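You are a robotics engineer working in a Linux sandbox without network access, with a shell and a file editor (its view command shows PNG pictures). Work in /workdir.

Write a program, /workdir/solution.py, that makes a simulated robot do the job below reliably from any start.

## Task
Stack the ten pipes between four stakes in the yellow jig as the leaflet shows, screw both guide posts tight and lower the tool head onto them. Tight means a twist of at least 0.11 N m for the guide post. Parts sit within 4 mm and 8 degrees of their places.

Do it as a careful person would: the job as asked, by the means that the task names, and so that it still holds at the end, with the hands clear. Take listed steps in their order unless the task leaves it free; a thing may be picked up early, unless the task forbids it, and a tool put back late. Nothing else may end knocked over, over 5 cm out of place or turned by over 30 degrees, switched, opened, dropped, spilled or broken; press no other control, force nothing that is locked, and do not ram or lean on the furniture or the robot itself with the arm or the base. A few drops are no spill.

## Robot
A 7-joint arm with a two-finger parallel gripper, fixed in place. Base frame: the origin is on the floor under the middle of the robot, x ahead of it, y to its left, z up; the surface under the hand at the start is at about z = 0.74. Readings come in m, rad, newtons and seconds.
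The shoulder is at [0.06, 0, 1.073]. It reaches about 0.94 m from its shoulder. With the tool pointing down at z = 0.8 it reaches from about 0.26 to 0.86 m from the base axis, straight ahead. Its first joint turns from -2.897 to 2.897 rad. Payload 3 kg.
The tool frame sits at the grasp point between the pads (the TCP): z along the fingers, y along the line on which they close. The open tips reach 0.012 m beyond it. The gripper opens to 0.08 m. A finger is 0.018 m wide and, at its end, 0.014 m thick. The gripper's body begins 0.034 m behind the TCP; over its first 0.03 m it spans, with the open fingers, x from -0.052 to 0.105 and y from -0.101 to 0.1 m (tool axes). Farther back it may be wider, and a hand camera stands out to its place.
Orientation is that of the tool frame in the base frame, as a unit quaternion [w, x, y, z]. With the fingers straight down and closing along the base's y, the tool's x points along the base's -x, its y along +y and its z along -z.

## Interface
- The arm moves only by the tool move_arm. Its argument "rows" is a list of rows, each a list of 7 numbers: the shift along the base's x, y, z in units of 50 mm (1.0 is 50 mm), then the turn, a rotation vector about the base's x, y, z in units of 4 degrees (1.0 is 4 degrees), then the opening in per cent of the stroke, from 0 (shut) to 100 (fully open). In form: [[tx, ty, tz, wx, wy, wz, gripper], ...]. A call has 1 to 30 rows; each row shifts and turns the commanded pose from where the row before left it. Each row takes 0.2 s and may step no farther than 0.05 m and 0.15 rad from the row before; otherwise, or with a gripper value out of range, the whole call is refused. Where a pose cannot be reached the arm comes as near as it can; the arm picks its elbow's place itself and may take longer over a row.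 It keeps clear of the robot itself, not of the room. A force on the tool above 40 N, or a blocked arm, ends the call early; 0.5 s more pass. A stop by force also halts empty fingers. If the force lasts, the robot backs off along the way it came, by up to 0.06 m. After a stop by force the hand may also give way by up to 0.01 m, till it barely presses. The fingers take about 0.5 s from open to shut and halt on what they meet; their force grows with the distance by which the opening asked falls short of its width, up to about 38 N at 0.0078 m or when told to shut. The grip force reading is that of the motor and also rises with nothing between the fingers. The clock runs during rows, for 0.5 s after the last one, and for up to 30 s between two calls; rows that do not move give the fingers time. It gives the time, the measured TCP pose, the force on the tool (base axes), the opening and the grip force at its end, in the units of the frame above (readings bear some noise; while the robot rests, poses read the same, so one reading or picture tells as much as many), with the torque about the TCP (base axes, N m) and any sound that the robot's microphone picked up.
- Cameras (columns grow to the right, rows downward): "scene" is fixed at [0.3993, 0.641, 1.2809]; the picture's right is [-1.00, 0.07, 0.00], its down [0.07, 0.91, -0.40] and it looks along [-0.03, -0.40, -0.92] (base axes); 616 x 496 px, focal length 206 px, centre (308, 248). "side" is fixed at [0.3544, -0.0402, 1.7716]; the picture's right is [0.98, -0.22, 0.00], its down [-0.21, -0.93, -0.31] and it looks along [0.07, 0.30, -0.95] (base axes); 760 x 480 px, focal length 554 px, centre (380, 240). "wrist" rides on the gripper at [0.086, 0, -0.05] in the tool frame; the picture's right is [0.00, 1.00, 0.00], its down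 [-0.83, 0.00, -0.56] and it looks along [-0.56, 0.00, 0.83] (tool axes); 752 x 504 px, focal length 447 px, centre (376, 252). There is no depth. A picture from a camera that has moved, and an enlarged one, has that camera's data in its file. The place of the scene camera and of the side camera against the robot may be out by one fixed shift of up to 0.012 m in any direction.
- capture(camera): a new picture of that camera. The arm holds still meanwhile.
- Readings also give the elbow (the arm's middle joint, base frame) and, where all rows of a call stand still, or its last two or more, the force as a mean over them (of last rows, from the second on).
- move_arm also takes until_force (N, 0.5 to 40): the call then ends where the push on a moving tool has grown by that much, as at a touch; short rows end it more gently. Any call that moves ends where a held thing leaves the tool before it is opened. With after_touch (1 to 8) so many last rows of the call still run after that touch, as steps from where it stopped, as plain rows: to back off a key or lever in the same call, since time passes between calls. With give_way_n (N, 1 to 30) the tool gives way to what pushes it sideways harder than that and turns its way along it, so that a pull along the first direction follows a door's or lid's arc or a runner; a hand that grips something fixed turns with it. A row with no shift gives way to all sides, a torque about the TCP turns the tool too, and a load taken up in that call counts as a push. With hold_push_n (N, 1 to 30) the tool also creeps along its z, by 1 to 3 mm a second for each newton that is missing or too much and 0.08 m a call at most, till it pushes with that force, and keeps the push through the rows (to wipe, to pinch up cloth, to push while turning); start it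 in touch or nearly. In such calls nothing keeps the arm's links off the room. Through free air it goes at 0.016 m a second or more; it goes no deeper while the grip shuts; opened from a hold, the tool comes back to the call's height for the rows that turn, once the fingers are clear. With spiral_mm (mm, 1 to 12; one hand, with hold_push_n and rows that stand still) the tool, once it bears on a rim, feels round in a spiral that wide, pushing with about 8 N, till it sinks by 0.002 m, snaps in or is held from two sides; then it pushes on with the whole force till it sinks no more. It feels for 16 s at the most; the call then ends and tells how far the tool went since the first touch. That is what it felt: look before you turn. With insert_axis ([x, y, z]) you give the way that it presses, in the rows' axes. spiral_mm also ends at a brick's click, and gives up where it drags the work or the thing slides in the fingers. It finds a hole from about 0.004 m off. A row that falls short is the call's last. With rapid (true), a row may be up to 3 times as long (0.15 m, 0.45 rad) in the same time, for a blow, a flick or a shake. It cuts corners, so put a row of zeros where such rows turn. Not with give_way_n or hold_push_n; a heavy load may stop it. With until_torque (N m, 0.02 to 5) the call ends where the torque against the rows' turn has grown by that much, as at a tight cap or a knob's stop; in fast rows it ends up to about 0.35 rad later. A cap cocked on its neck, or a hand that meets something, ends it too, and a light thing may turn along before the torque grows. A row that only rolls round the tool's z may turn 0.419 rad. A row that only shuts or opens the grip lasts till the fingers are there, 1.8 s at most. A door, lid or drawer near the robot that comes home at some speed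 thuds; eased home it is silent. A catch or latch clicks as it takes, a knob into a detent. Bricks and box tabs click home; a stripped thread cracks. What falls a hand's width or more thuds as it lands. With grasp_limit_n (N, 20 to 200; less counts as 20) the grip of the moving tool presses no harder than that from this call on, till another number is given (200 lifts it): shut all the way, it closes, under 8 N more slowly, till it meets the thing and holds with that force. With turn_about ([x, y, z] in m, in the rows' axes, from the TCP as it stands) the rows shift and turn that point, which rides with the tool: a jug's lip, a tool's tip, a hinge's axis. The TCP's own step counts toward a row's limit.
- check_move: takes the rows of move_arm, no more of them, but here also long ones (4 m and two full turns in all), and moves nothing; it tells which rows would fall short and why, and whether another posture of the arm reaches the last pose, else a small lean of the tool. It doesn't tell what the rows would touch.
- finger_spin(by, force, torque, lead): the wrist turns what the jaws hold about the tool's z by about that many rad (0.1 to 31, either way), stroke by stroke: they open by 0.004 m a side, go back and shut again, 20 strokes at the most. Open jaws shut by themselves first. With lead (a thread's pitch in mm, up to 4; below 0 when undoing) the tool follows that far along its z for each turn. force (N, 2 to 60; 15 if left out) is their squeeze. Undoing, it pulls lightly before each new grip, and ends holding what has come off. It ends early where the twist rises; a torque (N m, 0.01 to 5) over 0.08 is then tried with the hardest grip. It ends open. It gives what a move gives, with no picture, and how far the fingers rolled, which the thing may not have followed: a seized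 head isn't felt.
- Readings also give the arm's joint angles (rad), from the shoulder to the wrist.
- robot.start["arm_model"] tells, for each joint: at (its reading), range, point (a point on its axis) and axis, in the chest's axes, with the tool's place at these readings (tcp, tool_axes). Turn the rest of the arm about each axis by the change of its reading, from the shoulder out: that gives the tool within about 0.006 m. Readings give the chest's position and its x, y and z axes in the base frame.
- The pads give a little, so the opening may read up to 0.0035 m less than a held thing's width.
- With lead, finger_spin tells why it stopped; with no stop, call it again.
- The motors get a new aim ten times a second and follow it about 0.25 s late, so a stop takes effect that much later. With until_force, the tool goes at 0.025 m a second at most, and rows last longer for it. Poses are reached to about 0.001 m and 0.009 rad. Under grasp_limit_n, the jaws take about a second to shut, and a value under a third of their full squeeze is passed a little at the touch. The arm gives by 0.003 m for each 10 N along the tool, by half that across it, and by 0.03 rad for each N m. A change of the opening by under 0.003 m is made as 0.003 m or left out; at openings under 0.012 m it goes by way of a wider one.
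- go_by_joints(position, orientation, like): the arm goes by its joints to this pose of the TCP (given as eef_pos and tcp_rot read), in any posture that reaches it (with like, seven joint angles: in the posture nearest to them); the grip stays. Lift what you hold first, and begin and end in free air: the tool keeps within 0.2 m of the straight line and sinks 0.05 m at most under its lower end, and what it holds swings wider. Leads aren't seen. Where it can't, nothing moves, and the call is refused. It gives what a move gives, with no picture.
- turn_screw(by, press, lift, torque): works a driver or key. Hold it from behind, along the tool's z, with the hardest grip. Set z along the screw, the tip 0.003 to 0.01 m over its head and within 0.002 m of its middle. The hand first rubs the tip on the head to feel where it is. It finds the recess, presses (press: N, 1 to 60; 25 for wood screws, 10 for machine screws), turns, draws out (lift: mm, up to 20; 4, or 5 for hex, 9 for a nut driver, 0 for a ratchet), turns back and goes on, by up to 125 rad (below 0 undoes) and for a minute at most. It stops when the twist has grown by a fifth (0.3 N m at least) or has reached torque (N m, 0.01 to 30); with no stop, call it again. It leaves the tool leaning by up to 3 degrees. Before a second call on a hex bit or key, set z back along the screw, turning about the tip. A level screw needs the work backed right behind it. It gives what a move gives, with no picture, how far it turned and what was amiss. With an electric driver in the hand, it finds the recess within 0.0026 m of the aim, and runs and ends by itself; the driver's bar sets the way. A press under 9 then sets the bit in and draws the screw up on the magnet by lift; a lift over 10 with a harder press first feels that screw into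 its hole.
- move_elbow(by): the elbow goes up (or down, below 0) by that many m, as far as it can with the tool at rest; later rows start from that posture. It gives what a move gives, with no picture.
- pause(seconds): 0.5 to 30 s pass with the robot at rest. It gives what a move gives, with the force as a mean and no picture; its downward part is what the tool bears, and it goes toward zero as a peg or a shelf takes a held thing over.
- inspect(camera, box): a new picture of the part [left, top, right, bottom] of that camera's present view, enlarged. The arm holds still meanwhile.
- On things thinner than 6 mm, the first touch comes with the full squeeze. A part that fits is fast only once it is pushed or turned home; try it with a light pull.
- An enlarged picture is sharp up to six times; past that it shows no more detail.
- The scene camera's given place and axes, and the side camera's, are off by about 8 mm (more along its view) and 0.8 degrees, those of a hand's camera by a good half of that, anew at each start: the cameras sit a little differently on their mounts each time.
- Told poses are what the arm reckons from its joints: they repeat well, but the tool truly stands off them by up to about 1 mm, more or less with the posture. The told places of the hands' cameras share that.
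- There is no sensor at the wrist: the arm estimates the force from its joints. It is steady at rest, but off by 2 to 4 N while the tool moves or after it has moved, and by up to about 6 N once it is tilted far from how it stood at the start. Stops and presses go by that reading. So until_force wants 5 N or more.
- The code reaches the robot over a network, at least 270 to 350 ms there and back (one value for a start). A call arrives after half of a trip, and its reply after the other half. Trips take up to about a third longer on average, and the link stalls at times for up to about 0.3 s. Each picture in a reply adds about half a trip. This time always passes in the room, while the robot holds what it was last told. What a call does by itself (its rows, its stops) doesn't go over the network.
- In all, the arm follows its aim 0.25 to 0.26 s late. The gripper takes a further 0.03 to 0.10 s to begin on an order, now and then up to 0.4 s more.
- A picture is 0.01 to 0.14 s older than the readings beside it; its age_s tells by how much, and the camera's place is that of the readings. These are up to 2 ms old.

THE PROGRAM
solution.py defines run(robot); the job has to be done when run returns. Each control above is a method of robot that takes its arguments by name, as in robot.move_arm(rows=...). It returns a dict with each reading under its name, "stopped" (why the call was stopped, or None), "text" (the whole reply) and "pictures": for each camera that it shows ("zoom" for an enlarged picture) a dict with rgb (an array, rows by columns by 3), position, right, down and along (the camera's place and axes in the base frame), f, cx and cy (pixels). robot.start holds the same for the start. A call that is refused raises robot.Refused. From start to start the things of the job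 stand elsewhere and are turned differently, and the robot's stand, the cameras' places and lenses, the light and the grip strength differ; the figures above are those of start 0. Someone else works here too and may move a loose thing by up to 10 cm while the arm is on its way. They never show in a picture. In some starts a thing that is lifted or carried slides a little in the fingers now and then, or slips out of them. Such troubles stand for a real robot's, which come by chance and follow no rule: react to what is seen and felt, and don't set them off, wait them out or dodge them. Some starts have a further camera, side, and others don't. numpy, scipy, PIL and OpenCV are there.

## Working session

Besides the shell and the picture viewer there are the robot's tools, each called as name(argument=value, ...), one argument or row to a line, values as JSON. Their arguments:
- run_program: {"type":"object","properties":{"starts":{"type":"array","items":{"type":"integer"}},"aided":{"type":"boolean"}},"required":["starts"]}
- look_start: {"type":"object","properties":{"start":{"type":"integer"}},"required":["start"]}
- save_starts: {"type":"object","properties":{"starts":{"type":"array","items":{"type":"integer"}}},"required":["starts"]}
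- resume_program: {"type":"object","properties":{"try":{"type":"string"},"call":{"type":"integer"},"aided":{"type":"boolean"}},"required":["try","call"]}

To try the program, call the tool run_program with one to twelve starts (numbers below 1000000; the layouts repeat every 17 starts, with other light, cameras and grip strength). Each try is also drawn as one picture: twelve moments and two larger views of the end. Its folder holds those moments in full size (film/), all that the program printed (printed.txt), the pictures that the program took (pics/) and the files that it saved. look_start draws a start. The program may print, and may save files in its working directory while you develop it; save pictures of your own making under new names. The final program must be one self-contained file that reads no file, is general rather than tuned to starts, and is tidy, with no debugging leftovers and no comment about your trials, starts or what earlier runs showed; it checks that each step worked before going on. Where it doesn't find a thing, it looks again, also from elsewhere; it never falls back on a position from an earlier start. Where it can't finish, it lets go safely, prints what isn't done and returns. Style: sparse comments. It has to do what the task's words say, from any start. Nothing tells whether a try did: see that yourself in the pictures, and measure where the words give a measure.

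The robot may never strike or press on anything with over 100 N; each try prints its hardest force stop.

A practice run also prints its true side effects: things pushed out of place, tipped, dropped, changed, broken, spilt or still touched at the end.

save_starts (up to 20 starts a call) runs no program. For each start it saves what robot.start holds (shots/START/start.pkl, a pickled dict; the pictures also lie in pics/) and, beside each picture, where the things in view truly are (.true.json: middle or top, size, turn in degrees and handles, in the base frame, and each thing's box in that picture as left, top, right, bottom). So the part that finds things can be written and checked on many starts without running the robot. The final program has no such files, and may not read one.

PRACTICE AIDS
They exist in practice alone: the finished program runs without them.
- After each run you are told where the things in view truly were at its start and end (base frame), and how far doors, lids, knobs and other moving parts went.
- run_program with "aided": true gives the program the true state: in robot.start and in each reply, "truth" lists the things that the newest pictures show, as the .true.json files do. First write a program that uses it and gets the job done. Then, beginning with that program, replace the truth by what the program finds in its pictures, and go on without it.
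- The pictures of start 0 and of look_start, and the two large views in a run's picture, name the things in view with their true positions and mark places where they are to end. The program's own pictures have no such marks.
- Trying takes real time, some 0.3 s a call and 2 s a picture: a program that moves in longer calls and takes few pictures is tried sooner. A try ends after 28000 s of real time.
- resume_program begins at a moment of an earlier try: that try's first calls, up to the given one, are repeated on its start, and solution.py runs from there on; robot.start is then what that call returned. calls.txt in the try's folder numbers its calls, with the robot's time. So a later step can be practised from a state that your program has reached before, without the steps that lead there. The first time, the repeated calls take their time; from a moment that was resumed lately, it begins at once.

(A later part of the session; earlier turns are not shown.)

```bash
cd /workdir && wc -l src/*.py && ls && cat src/d_arm.py
```

```text
  192 src/a_geom.py
  134 src/b_kit.py
  322 src/c_vision.py
  155 src/d_arm.py
  304 src/e_plan.py
  467 src/f_job.py
 1574 total
build.py
cal.pkl
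cal003.npy
colstat.py
data.py
dev.py
dimfit.py
drops.py
dump.py
ed.py
exp2.py
exp_full.py
exp_tip.py
exp_tq.py
lib0.py
lib1.py
m1.py
m2.py
m3.py
m4.py
meas.py
mock.py
offs.py
par.sh
pics
rep.py
runs
sheet.py
shots
show.py
solution.py
src
start0
t1.py
t2.py
t3.py
t_all.py
t_bias.py
t_cal.py
t_case.py
t_case2.py
t_chain.py
t_col.py
t_confirm.py
t_cover.py
t_dims.py
t_ends.py
t_fits.py
t_hand.py
t_head.py
t_held.py
t_inhand.py
t_leaf.py
t_leaf2.py
t_leaf3.py
t_lost.py
t_map.py
t_mask.py
t_mouth.py
t_one.py
t_p.py
t_piv.py
t_plan.py
t_push.py
t_push2.py
t_search.py
t_st.py
t_tint.py
t_top.py
t_true.py
t_wall.py
t_wb.py
t_width.py
tail.py
v
# ---------------------------------------------------------------- the arm

UPPER_ARM, FOREARM, LONGEST_SPAN, ARM_RADIUS = 0.3266, 0.3928, 0.712, 0.06
MIDDLE_YAW = 45 * DEG


def wrist_of(T):
    """For tool poses: the way from shoulder to wrist, the level direction of reach, and the forearm's slope."""
    flange = origin(T) - 0.207 * axis(T) - SHOULDER
    out = unit(flange * (1, 1, 0))
    wrist = flange + 0.088 * unit(np.cross(np.cross(Z, out), axis(T)))
    span = np.linalg.norm(wrist, axis=-1)
    dip = np.arccos(np.clip((FOREARM ** 2 + span ** 2 - UPPER_ARM ** 2) / (2 * FOREARM * span), -1, 1))
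    return wrist, out, np.arcsin(wrist[..., 2] / span) - dip


def forearm_points(T):
    """The middles of balls that make up the wrist and the forearm."""
    wrist, out, slope = wrist_of(T)
    along = out * np.cos(slope) + Z * np.sin(slope)
    return SHOULDER + wrist + grid((0, -0.07, -0.14), (-0.025, 0.025, 0.075)) @ np.array([along, np.cross(Z, out)])


def polar(T):
    """Tool poses as radius, bearing, height, tilt about x and y, and yaw from the middle of the last joint's range."""
    x, y, z = np.moveaxis(origin(T) - SHOULDER * X, -1, 0)
    bearing, tilt = np.arctan2(y, x), swing(-Z, axis(T))
    back = -axis(pose(turn=-tilt) @ T, 0)
    yaw = (np.arctan2(back[..., 1], back[..., 0]) - bearing - MIDDLE_YAW + np.pi) % (2 * np.pi) - np.pi
    return np.stack([np.hypot(x, y), bearing, z, tilt[..., 0], tilt[..., 1], yaw], -1)


def cartesian(q):
    radius, bearing, z, tilt_x, tilt_y, yaw = q.T
    point = np.c_[radius * np.cos(bearing), radius * np.sin(bearing), z] + SHOULDER * X
    return pose(point, np.c_[tilt_x, tilt_y, 0 * z]) @ pose(turn=np.outer(yaw + bearing + MIDDLE_YAW, Z)) @ DOWN


def strain(T):
    """How awkward tool poses are for the arm; infinite where they are out of its reach."""
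    (wrist, out, slope), q = wrist_of(T), polar(T)
    span, tilt, yaw = np.linalg.norm(wrist, axis=-1), np.hypot(q[..., 3], q[..., 4]), abs(q[..., 5])
    bend = slope + 78 * DEG - np.arctan2(dot(axis(T), out), -T[..., 2, 2])
    cost = 1.5 * tilt ** 2 + 0.05 * yaw ** 2 + 0.6 * ramp(span, 0.68, LONGEST_SPAN) ** 2 + 5 * ramp(-bend, 0.15, 0.9)
    return np.where((span > LONGEST_SPAN) | (span < 0.27) | (yaw > 150 * DEG) | (tilt > 95 * DEG), np.inf, cost)


def eased(count):
    return (1 - np.cos(np.linspace(0, np.pi, int(np.ceil(count * np.pi / 2)) + 1)[1:, None])) / 2


def way(start, goal, height):
    """Three runs of poses: up to a height, across, and down to the goal; drawn in where the arm is too short."""
    corners, legs = polar(np.array([start, start, goal, goal])), []
    corners[1:3, 2] = height
    for a, b in zip(corners, corners[1:]):
        d = b - a
        length, turn = np.linalg.norm(d[:3] * (1, max(a[0], b[0]), 1)), np.linalg.norm([d[3], d[4], d[1] + d[5]])
        poses = cartesian(a + d * eased(max(length / 0.04, turn / 0.12, 0.1)))
        wrist, out, _ = wrist_of(poses)
        excess = np.maximum(np.linalg.norm(wrist, axis=1, keepdims=True) - LONGEST_SPAN, 0)
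        legs.append(shifted(poses, -1.1 * excess * out))
    return legs


class Arm:
    def __init__(self, robot):
        self.robot, self.reading, self.opening = robot, robot.start, 0.08
        self.aim, self.camera = self.pose, Camera()

    @property
    def pose(self):
        return pose(self.reading["eef_pos"], Rotation.from_quat(np.roll(self.reading["tcp_rot"], -1)).as_rotvec())

    def look(self):
        return View(self.robot.capture(camera="wrist")["pictures"]["wrist"], self.camera, rows=380)

    def rows(self, poses):
        return [[*np.r_[(origin(b) - origin(a)) / 0.05, turn_between(a, b) / (4 * DEG)].tolist(),
                 min(self.opening / 0.0008, 100)] for a, b in zip([self.aim, *poses], poses)]

    def reaches(self, poses):
        """Whether the robot says that it can pass through these poses."""
        try:
            return "fall short" not in self.robot.check_move(rows=self.rows(poses))["text"]
        except self.robot.Refused:
            return False

    def order(self, control, **arguments):
        """Runs a control after which the arm stays wherever it ends; returns why it was stopped."""
        try:
            self.reading = getattr(self.robot, control)(**arguments)
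        except self.robot.Refused as refusal:
            raise Upset(f"{control} was refused ({refusal})") from refusal
        self.aim = self.pose
        return self.reading["stopped"]

    def run(self, poses, **guard):
        """One call through a few poses; returns whether it came to the last."""
        stopped = self.order("move_arm", rows=self.rows(poses), **guard)
        if stopped and (not guard or "left the tool" in stopped):
            raise Upset(stopped)
        shift, turn = origin(poses[-1]) - origin(self.aim), turn_between(self.aim, poses[-1])
        if stopped or np.linalg.norm(shift) > 0.004 or np.linalg.norm(turn) > 0.025:
            return False
        self.aim = shifted(turned(self.aim, 0.8 * turn), 0.8 * shift)
        return True

    def line(self, goal, step):
        shift, turn = origin(goal) - origin(self.aim), turn_between(self.aim, goal)
        parts = eased(np.clip(max(np.linalg.norm(shift) / step, np.linalg.norm(turn) / 0.12), 0.1, 19))
        return [shifted(turned(self.aim, part * turn), part * shift) for part in parts]

    def follow(self, poses):
        for some in np.array_split(poses, 1 + len(poses) // 30):
            if not self.run(some):
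                near = np.linalg.norm(origin(some[-1]) - origin(self.aim)) < 0.1
                if not (near and self.run(self.line(some[-1], 0.03))):
                    self.unwind(0.15)
                    raise Upset("the arm fell short")

    def move(self, goal, step=0.03):
        self.follow(self.line(goal, step))

    def feel(self, goal, step=0.01):
        """Goes straight and slowly till the goal or a touch; returns how far short it ended."""
        self.run(self.line(goal, step), until_force=7.5)
        return np.linalg.norm(origin(goal) - origin(self.pose))

    def grip(self, opening):
        self.opening, aim = opening, self.aim
        if not self.order("move_arm", rows=self.rows([aim])):
            self.aim = aim
        return self.reading["width"]

    def wiggle_down(self, radius):
        self.order("move_arm", rows=self.rows([self.aim] * 5), hold_push_n=9, spiral_mm=radius, insert_axis=[0, 0, -1])

    def twist(self, by, torque):
        """Screws in what is between the fingers; returns whether the torque was reached, and the angle rolled."""
        stopped = self.order("finger_spin", by=by, force=30, torque=torque, lead=1.5)
        rolled = re.search(r"fingers rolled: (\S+)", self.reading["text"])
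        return "rose to the torque" in (stopped or ""), float(rolled[1]) if rolled else 0.0

    def unwind(self, rise=0.0):
        """Takes the arm, in free air, back to its plain posture if it has left that."""
        joints = self.reading["joint angles"]
        if abs(joints[2]) > 0.7 or abs(joints[4]) > 1.3:
            _, bearing, _, _, _, yaw = polar(self.pose)
            plain = [bearing, 0, 0, 2.1, 0, 1.1, -yaw - MIDDLE_YAW]
            try:
                self.order("go_by_joints", position=(origin(self.pose) + rise * Z).tolist(),
                           orientation=list(self.reading["tcp_rot"]), like=[float(a) for a in plain])
            except Upset:
                self.order("move_elbow", by=0.3)
```

```bash
cd /workdir && cat src/f_job.py
```

```text
# ---------------------------------------------------------------- the job

TALLEST = TABLE + 0.235
TIGHT_ENOUGH, TIGHTER = 0.135, (0.17, 0.21)
THREAD = 18


class Job:
    def __init__(self, robot):
        self.arm, self.bench = Arm(robot), None
        self.tight, self.sighted, self.misses = set(), set(), []
        self.pushes, self.searches, self.nudges = Counter(), Counter(), {kind: [] for kind in KINDS}
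        self.load = self.hold = self.in_hand = None

    # ------------------------------------------------------------ getting about

    def travel(self, goal, floor=TABLE + 0.09):
        """Goes up, across at the lowest clear height, and down to the goal."""
        start, things = self.arm.aim, self.bench.things(self.load) if self.bench else []
        points = hand_points(round(max(self.arm.opening, self.arm.reading["width"]), 3))[0]
        if self.load:
            skin = placed(self.in_hand, self.load.kind.skin)
            points = np.r_[points, skin, skin - self.load.kind.sag * start[2, :3]]
        lowest = max(start[2, 3], goal[2, 3])
        for height in steps(lowest, max(lowest, 1.25), 0.015):
            legs = way(start, goal, height)
            swept = placed(np.r_[legs[0][-1:], legs[1]], points)
            if swept[..., 2].min() > floor and gaps(swept, things, cap=0.02).min() > 0.013:
                break
        self.arm.follow(np.concatenate(legs))

    def view_of(self, target, yaw, slant, distance):
        """Looks at a point from about that side and slant, with the hand above all that can stand on the bench."""
        turn, lean, far = grid(yaw * np.array([1, 0.75, 0.5]), slant + steps(-8, 32, 8), (0, 0.04, 0.08)).T
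        bearing = np.arctan2(target[1], target[0] - SHOULDER[0])
        tools = pose(target, np.outer(bearing + turn * DEG, Z)) @ DOWN @ pose(turn=np.outer(26 - lean, DEG * Y))
        tools = tools @ pose(np.outer(distance + far, (np.sin(26 * DEG), 0, -np.cos(26 * DEG))) - (0.086, 0, -0.05))
        costs = strain(tools) + abs(turn - yaw) / 30 + abs(lean - slant) / 12 + 15 * far
        points, things = hand_points(0.08)[0], self.bench.things() if self.bench else []
        for k in np.argsort(costs)[:np.isfinite(costs).sum()]:
            hand = placed(tools[k], points)
            if hand[:, 2].min() > TALLEST and gaps(hand, things).min() > 0.02:
                self.travel(tools[k], TALLEST)
                self.arm.unwind()
                return [self.arm.look()]
        return []

    def views_around(self, target, distance):
        yaws = (-75, 0, 75) if polar(self.arm.aim)[5] + MIDDLE_YAW < 0 else (75, 0, -75)
        return [view for yaw in yaws for view in self.view_of(target, yaw, 24, distance)]

    def views_over(self, points):
        return [view for x, y, _ in points for view in self.views_around(np.array([x, y, TABLE + 0.06]), 0.44)]

    # ------------------------------------------------------------ finding things

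    def set_up(self):
        """Finds the jig, learns the hand camera's errors from it, and finds the parts."""
        guess = find_jig([View(picture, Camera()) for picture in self.arm.robot.start["pictures"].values()])
        bearings = np.array([45, 20, 70, -10, -45]) * DEG
        sweep = [SHOULDER * X + (0.55 * np.cos(a), 0.55 * np.sin(a), TABLE) for a in bearings]
        for target in ([] if guess is None else [origin(guess)]) + sweep:
            if self.calibrate(target):
                break
        else:
            raise Trouble("the yellow jig wasn't found")
        views = self.jig_views + self.views_over([self.bench.point(x, 0) for x in (0.31, -0.31)])
        self.bench.note_leaflet(find_leaflet(views, self.bench.frame))
        self.survey([], views)
        self.bench.note_holders()

    def calibrate(self, target):
        camera = self.arm.camera = Camera()
        views = self.view_of(target, 0, 16, 0.46)
        guess = find_jig(views)
        if guess is None or not views[0].shows(views[0].pixels(origin(guess)), 30):
            return False
        camera.light = balance(views[0], guess)
        views = self.views_around(origin(guess), 0.35) + self.view_of(origin(guess), -30, 42, 0.4)
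        jig = Thing(JIG, guess)
        for reaches in ((24, 16, 10, 6), (4, 3, 2, 2, 2)):
            score = align(views, jig, np.array([0.02, 0.02, 0.0003, 0, 0, 0.1]), jig.pose, (), reaches, calibrate=True)
        if score > 0.4:
            self.bench, self.jig_views = Bench(jig), views
        return score > 0.4

    def survey(self, targets, views=()):
        """Looks from all sides at these points, and then elsewhere until every part is accounted for."""
        bench, views = self.bench, [*views, *self.views_over(targets)]
        self.take_stock(views)
        for y in (-0.05, 0.1, -0.2):
            elsewhere = [bench.point(x, y) for x in (0, 0.3, -0.3, 0.5, -0.5)]
            for target in sorted(elsewhere, key=lambda point: np.linalg.norm(point - origin(self.arm.aim))):
                if not any(bench.missing(kind) for kind in KINDS):
                    return
                views = views[-3:] + self.views_over([target])
                self.take_stock(views)
        if not bench.parts:
            raise Trouble("no parts were found")

    def take_stock(self, views):
        """Forgets the parts that aren't where they were, and searches the pictures for all that are missing."""
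        bench = self.bench
        for part in list(bench.parts):
            seeing = [view for view in views if view.shows(view.pixels(origin(part.pose)), 30)]
            if len(seeing) > 1 and not (part in bench.seated() and bench.covering(part, bench.parts)):
                seen = Thing(part.shape, part.pose, part.kind)
                score = align(seeing, seen, spread(0.002, 1), seen.pose, bench.things(part))
                if score < part.kind.sure * (0.4 if part in bench.seated() else 0.85):
                    bench.parts.remove(part)
                elif part not in bench.seated():
                    part.pose = grounded(seen, bench.fixtures).pose
        for kind in KINDS:
            if bench.missing(kind):
                bench.parts += search(views, kind, bench.missing(kind), bench.frame, bench.things())
        bench.match()

    def confirm(self, part, sigma):
        """Refines a part's pose by one picture from where the hand is; it has to be there."""
        score = align([self.arm.look()], part, sigma, pose(origin(part.pose)), self.bench.things(part))
        if score < part.kind.likely:
            raise self.doubt(part, f"a {part.kind.name} isn't where it should be")

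    def doubt(self, part, why):
        """Forgets where the part is, so that it is looked for afresh."""
        self.bench.parts.remove(part)
        return Upset(why)

    # ------------------------------------------------------------ handling

    def plan(self, part, goals, by_way_of=(), movable=()):
        """The first hop that takes the part toward one of the goals, or None; movable parts may be in its way."""
        bench, arm, source = self.bench, self.arm, self.bench.source(part)
        if source is None or not goals or (bench.covering(part, bench.loose()) and not movable):
            return None
        stops = [bench.stop(part, source, False, movable), *(bench.stop(part, spot) for spot in by_way_of),
                 *(bench.stop(part, spot, True, movable) for spot in goals)]
        for tool in self.misses:
            stops[0].avoid(tool, 4)
        for _ in range(40):
            hop = cheapest(stops, len(goals))
            if hop is None:
                break
            stop, g = hop
            (start, take), (goal, leave) = stops[0].best(g), stop.best(g)
            there = [*self.waypoints(arm.aim, backed(take, HOVER)), take]
            if not arm.reaches(there):
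                stops[0].avoid(take)
            elif not arm.reaches([*there, *self.waypoints(take, leave), backed(leave, HOVER)]):
                stop.avoid(leave)
            else:
                return Hold(part.kind.grasps[g], source, start, stop.spot, goal)
        return None

    @staticmethod
    def waypoints(start, goal):
        up, across, down = way(start, goal, max(start[2, 3], goal[2, 3], TABLE + 0.16) + 0.03)
        return [up[-1], *(some[-1] for some in np.array_split(across, min(4, len(across)))), down[-1]]

    def approach(self, part, grasp):
        """Brings the open fingers round the part."""
        arm = self.arm
        arm.opening = grasp.opening
        self.travel(backed(part.pose @ grasp.pose, HOVER))
        self.confirm(part, spread(np.array([0.002, 0.002, 0.0005]), np.array([0.2, 0.2, 1])))
        tool = part.pose @ grasp.pose
        arm.move(backed(tool, HOVER - 0.015))
        if arm.feel(tool) > 0.003:
            self.misses.append(tool)
            raise self.doubt(part, "something is in the hand's way")
        if arm.reading["stopped"]:
            arm.move(backed(arm.pose, 0.0012))

    def pick(self, part, hold):
        arm, grasp = self.arm, hold.grasp
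        part.pose = hold.start
        self.approach(part, grasp)
        width = arm.grip(0)
        if not -0.005 < width - grasp.width < 0.003:
            arm.grip(grasp.opening)
            self.misses.append(arm.pose)
            raise self.doubt(part, f"the {part.kind.name} isn't between the fingers")
        # The pads centre and square the part; it can only be off along them.
        off = np.linalg.inv(arm.pose) @ part.pose @ grasp.pose
        self.in_hand = pose(origin(off) * (1, 0, 1), turn_between(np.eye(4), off) * Y) @ np.linalg.inv(grasp.pose)
        self.load, self.hold = part, hold
        taken = shifted(arm.aim, hold.source.pull)
        if hold.source.pull.any():
            arm.run(arm.line(taken, 0.02), until_force=15)
        arm.move(shifted(taken, (hold.source.depth + 0.015) * Z), 0.015)
        if abs(arm.reading["width"] - width) > 0.002:
            arm.feel(taken)
            self.load = None
            raise self.doubt(part, f"the {part.kind.name} slid in the fingers")

    def aim_at(self, spot, goal):
        """The tool pose that puts the held part at the goal, from a picture of the part and of the jig."""
        arm, part, jig = self.arm, self.load, Thing(JIG, self.bench.jig.pose)
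        view, part.pose = arm.look(), arm.pose @ self.in_hand
        find_in_hand(view, part, arm.pose, arm.reading["width"])
        self.in_hand = np.linalg.inv(arm.pose) @ part.pose
        if spot in self.bench.seats and part.kind in (STAKE, POST):
            align([view], jig, np.array([0.001, 0.001, 0.0002, 0, 0, 0.001]), jig.pose, self.bench.parts)
        return jig.pose @ np.linalg.inv(self.bench.jig.pose) @ goal @ np.linalg.inv(self.in_hand)

    def lower(self, spot, goal):
        """Brings the held part down to the goal; returns whether it got there."""
        arm = self.arm
        self.travel(shifted(goal @ np.linalg.inv(self.in_hand), spot.hover * Z))
        for radius in (4, 8) if spot.depth else (0,):
            tool = self.aim_at(spot, goal)
            arm.move(shifted(tool, (spot.depth + 0.012) * Z))
            arm.feel(shifted(tool, -(0.008 if spot.depth else 0.005 * spot.touch) * Z), 0.003)
            if spot.depth and arm.pose[2, 3] - tool[2, 3] > 0.0022:
                arm.wiggle_down(radius)
            high = arm.pose[2, 3] - tool[2, 3]
            if (-0.0055 < high < spot.depth / 2) if spot.depth else high < 0.006:
                return True
            arm.move(shifted(arm.pose, (tool[2, 3] + spot.hover - arm.pose[2, 3]) * Z))
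        return False

    def let_go(self, opening):
        self.load = None
        self.arm.grip(opening)
        self.arm.move(backed(self.arm.aim, 0.03), 0.008)
        self.arm.move(backed(self.arm.aim, HOVER - 0.03))

    def carry(self, part, hold):
        spot = hold.spot
        self.pick(part, hold)
        if not self.lower(spot, hold.goal):
            self.misses.append(hold.start @ hold.grasp.pose)
            raise Upset(f"the {part.kind.name} doesn't go into its place")
        self.let_go(hold.grasp.width + 0.0047 if spot.snug else hold.grasp.opening)
        part.pose = spot.rest
        if spot.depth:
            self.confirm(part, spread(np.array([0.001, 0.001, 0.004]), 0.3))
        elif spot.snug:
            self.sight_along(spot, part)
        else:
            self.survey([origin(spot.pose)])
        self.bench.match()

    def bring(self, part, goals, by_way_of=()):
        """Moves the part one hop toward one of the goals; returns whether there is a way."""
        hold = self.plan(part, goals, by_way_of)
        if hold:
            self.carry(part, hold)
        return bool(hold)

    def set_aside(self, part):
        k = part.kind.long_axis
        return self.bring(part, [spot for spot in self.bench.rests(part, part.kind.lying[:1])
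                                 if np.linalg.norm(origin(spot.pose) - origin(part.pose)) > 0.03
                                 or abs(axis(spot.pose, k) @ axis(part.pose, k)) < 0.98])

    def make_room(self, part, seat):
        """Clears away one of the loose parts that keep the hand from taking this one to the seat."""
        bench = self.bench
        movable = [other for other in bench.loose() if other is not part]
        hold = self.plan(part, [seat], bench.rests(part, part.kind.lying), movable)
        blockers = bench.covering(part, movable)
        for spot, at in ((hold.source, hold.start), (hold.spot, hold.goal)) if hold else ():
            blockers += spot.blockers(hold.grasp, at @ hold.grasp.pose, movable)
        return any((other.kind is seat.kind and self.bring(other, [seat])) or self.set_aside(other)
                   for other in blockers)

    def push(self, start, end, force):
        arm = self.arm
        arm.opening = 0
        self.travel(backed(start, 0.06))
        if arm.feel(start) > 0.003:
            raise Upset("something is in the hand's way")
        arm.run(arm.line(end, 0.004), until_force=force)
        arm.move(shifted(arm.aim, 0.004 * unit(origin(start) - origin(end))))
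        arm.move(backed(arm.aim, 0.06))

    def nudge(self, part):
        """Pushes a lying part that the fingers can't get round to where there is more room."""
        tried = self.nudges[part.kind]
        if part.kind.round and abs(part.pose[2, 2]) < 0.6 and len(tried) < 6:
            for start, end in self.bench.strokes(part):
                fresh = all(np.linalg.norm(origin(start) - earlier) > 0.003 for earlier in tried)
                if fresh and self.arm.reaches([*self.waypoints(self.arm.aim, backed(start, 0.06)), start, end]):
                    tried.append(origin(start))
                    self.push(start, end, 10)
                    self.bench.parts.remove(part)
                    self.survey([origin(end)])
                    return True
        return False

    def fill(self, seat):
        """Takes one step toward filling the seat; returns whether any was possible."""
        bench = self.bench
        strays = [part for part in bench.loose() if bench.in_the_way(part)]
        if any(part.kind is not seat.kind and self.set_aside(part) for part in strays):
            return True
        parts, away = [part for part in bench.loose() if part.kind is seat.kind], axis(bench.frame, 1)
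        parts.sort(key=lambda part: (part not in strays, part in bench.laid_out, origin(part.pose) @ away))
        return any(self.bring(part, [seat]) or self.bring(part, [seat], bench.rests(part, part.kind.lying))
                   or self.make_room(part, seat) or self.nudge(part) for part in parts[:4])

    def sight_along(self, seat, pipe):
        """Checks from above its end that a pipe lies in its seat, and measures how far along."""
        self.travel(seat.hand_above(-0.1 * Z + 0.03 * X))
        view, pipe.pose = self.arm.look(), seat.rest
        clear = find_mouth(view, pipe, 0.003, 0) > 0.5
        score = align([view], pipe, spread(np.array([0.001, 0.002, 0.0002]), 0.5), pipe.pose, self.bench.things(pipe))
        if not clear or score < 0.3 * PIPE.sure:
            raise self.doubt(pipe, "a pipe isn't in its seat")
        self.sighted.add(pipe)

    def sight_stack(self):
        """Measures from in front how far along their seats the pipes lie, taking most of them to be unmoved."""
        seats = [seat for seat in self.bench.seats if seat.kind is PIPE and seat.part]
        for view in self.view_of(self.bench.point(0, -0.07, 0.09), 0, 42, 0.33) if len(seats) > 2 else ():
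            seen = {seat.part: Thing(PIPE.shape, seat.rest) for seat in seats}
            moves = {pipe: origin(end.pose) - origin(pipe.pose) for pipe, end in seen.items()
                     if find_mouth(view, end, 0.001, 0) > 0.25}
            for pipe in moves if len(moves) > 2 else ():
                pipe.pose = shifted(seen[pipe].pose, -np.median(list(moves.values()), 0))

    def square_up(self, seat, covered):
        """Pushes a pipe that sticks out of the stack home with the shut fingertips; returns whether it could."""
        for start, home in self.bench.end_pushes(seat):
            hand = placed(np.array([backed(start, 0.04), start, home]), hand_points(0)[0])
            blockers = [part for part in self.bench.loose() if gaps(hand, [part]).min() < 0.003]
            if blockers:
                return any(self.set_aside(part) for part in blockers)
            if self.arm.reaches([*self.waypoints(self.arm.aim, backed(start, 0.06)), start, home]):
                self.push(start, home, 20)
                self.sighted.discard(seat.part)
                if covered:
                    self.sight_stack()
                return True
        return False

    def tighten(self, seat):
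        arm, post = self.arm, seat.part
        stop = self.bench.stop(post, Spot(POST, pose(origin(post.pose))), arriving=False)
        stop.settle(0)
        post.pose = stop.best(0)[0]
        self.approach(post, POST.grasps[0])
        rolled = 0.0
        for _ in range(4):
            tight, turn = arm.twist(30, TIGHT_ENOUGH)
            rolled += turn
            if tight:
                break
        # A weak grip slips before the higher twists, and then has given all it can.
        for torque in TIGHTER:
            if not arm.twist(1, torque)[0]:
                break
        self.let_go(POST.grasps[0].opening)
        post.pose = seat.rest
        self.confirm(post, spread(np.array([0.001, 0.001, 0.004]), 0.3))
        if not tight or (rolled < 0.8 * THREAD and post.pose[2, 3] > seat.rest[2, 3]):
            raise Upset("a guide post isn't screwed home")
        self.tight.add(seat)

    def free_hand(self):
        """Puts back what the hand still holds, and draws it away."""
        arm = self.arm
        if self.load and arm.reading["width"] > self.hold.grasp.width / 2:
            back = False
            with suppress(Upset):
                arm.move(shifted(arm.aim, 0.02 * Z))
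                back = self.lower(self.hold.source, self.hold.start)
            if not back and arm.reading["width"] > self.hold.grasp.width / 2:
                with suppress(Upset):
                    arm.feel(shifted(arm.aim, (TABLE + 0.02 - arm.aim[2, 3]) * Z))
        if self.load:
            self.bench.parts.remove(self.load)
        self.load = None
        arm.grip(max(arm.opening, arm.reading["width"] + 0.008))
        arm.run(arm.line(backed(arm.aim, 0.05), 0.015), until_force=15)

    def look_afresh(self, seat):
        """Searches anew for the parts of which none could be brought to the seat."""
        bench = self.bench
        self.searches[seat] += 1
        if self.searches[seat] > 2:
            raise Trouble(f"no {seat.kind.name} can be brought to its place")
        parts = [part for part in bench.loose() if part.kind is seat.kind]
        bench.parts = [part for part in bench.parts if part not in parts]
        self.survey([origin(part.pose) for part in parts[:2]] or [origin(seat.pose)])

    def step(self):
        """Does the next thing that is left to do; returns whether there was any."""
        bench = self.bench
        bench.match()
        self.tight = {seat for seat in self.tight if seat.part}
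        for seat in bench.seats:
            if seat.kind is PIPE and seat.part:
                covered = bench.covering(seat.part, bench.parts)
                if not covered and seat.part not in self.sighted:
                    self.sight_along(seat, seat.part)
                    return True
                if seat.error() > (0.0032 if covered else 0.0022) and self.pushes[seat] < 4:
                    self.pushes[seat] += 1
                    if self.square_up(seat, covered):
                        return True
            if seat.part and (seat.kind is not POST or seat in self.tight):
                continue
            if seat.part:
                self.tighten(seat)
            elif not self.fill(seat):
                # A stake that can't be had yet may come free as the pipes go; it still fits in afterwards.
                if seat.kind is STAKE and not all(s.part for s in bench.seats if s.kind is PIPE):
                    continue
                self.look_afresh(seat)
            return True
        return False

    def work(self):
        """Takes step after step, looking the bench over after each upset and once more at the end."""
        upsets, ready, pending, inspected = 0, False, False, False
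        for _ in range(70):
            try:
                if not ready:
                    self.set_up()
                elif pending:
                    self.free_hand()
                    self.survey([origin(self.arm.pose)])
                    self.sight_stack()
                ready, pending = True, False
                if self.step():
                    inspected = False
                elif inspected:
                    return
                else:
                    self.survey([self.bench.point(0, 0)])
                    self.sight_stack()
                    inspected = True
            except Upset as error:
                print(f"Looking again: {error}.")
                upsets, pending = upsets + 1, True
                if upsets > 15:
                    break
        raise Trouble("too many steps went wrong")

    def withdraw(self):
        for _ in range(3):
            with suppress(Upset):
                if self.load or self.arm.pose[2, 3] < TALLEST:
                    self.free_hand()
                self.travel(cartesian(np.array([[0.4, polar(self.arm.aim)[1], TALLEST + 0.17, 0, 0, 0]]))[0])
                return
        print("The hand may not be clear of the work.")

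    def left_to_do(self):
        filled = [seat for seat in self.bench.seats if seat.part] if self.bench else []
        left = {f"place {kind.name}": kind.count - sum(seat.kind is kind for seat in filled) for kind in KINDS}
        left["push pipe home"] = sum(seat.kind is PIPE and seat.error() > 0.004 for seat in filled)
        left["tighten guide post"] = POST.count - len(self.tight)
        return [f"{task} ({count})" for task, count in left.items() if count]


def run(robot):
    job = Job(robot)
    try:
        job.work()
    except Exception as error:
        print(f"Stopping: {error}.")
    job.withdraw()
    left = job.left_to_do()
    print("Not done: " + ", ".join(left) if left else "Done: the stack is built, the posts are tight, the head is on.")
```

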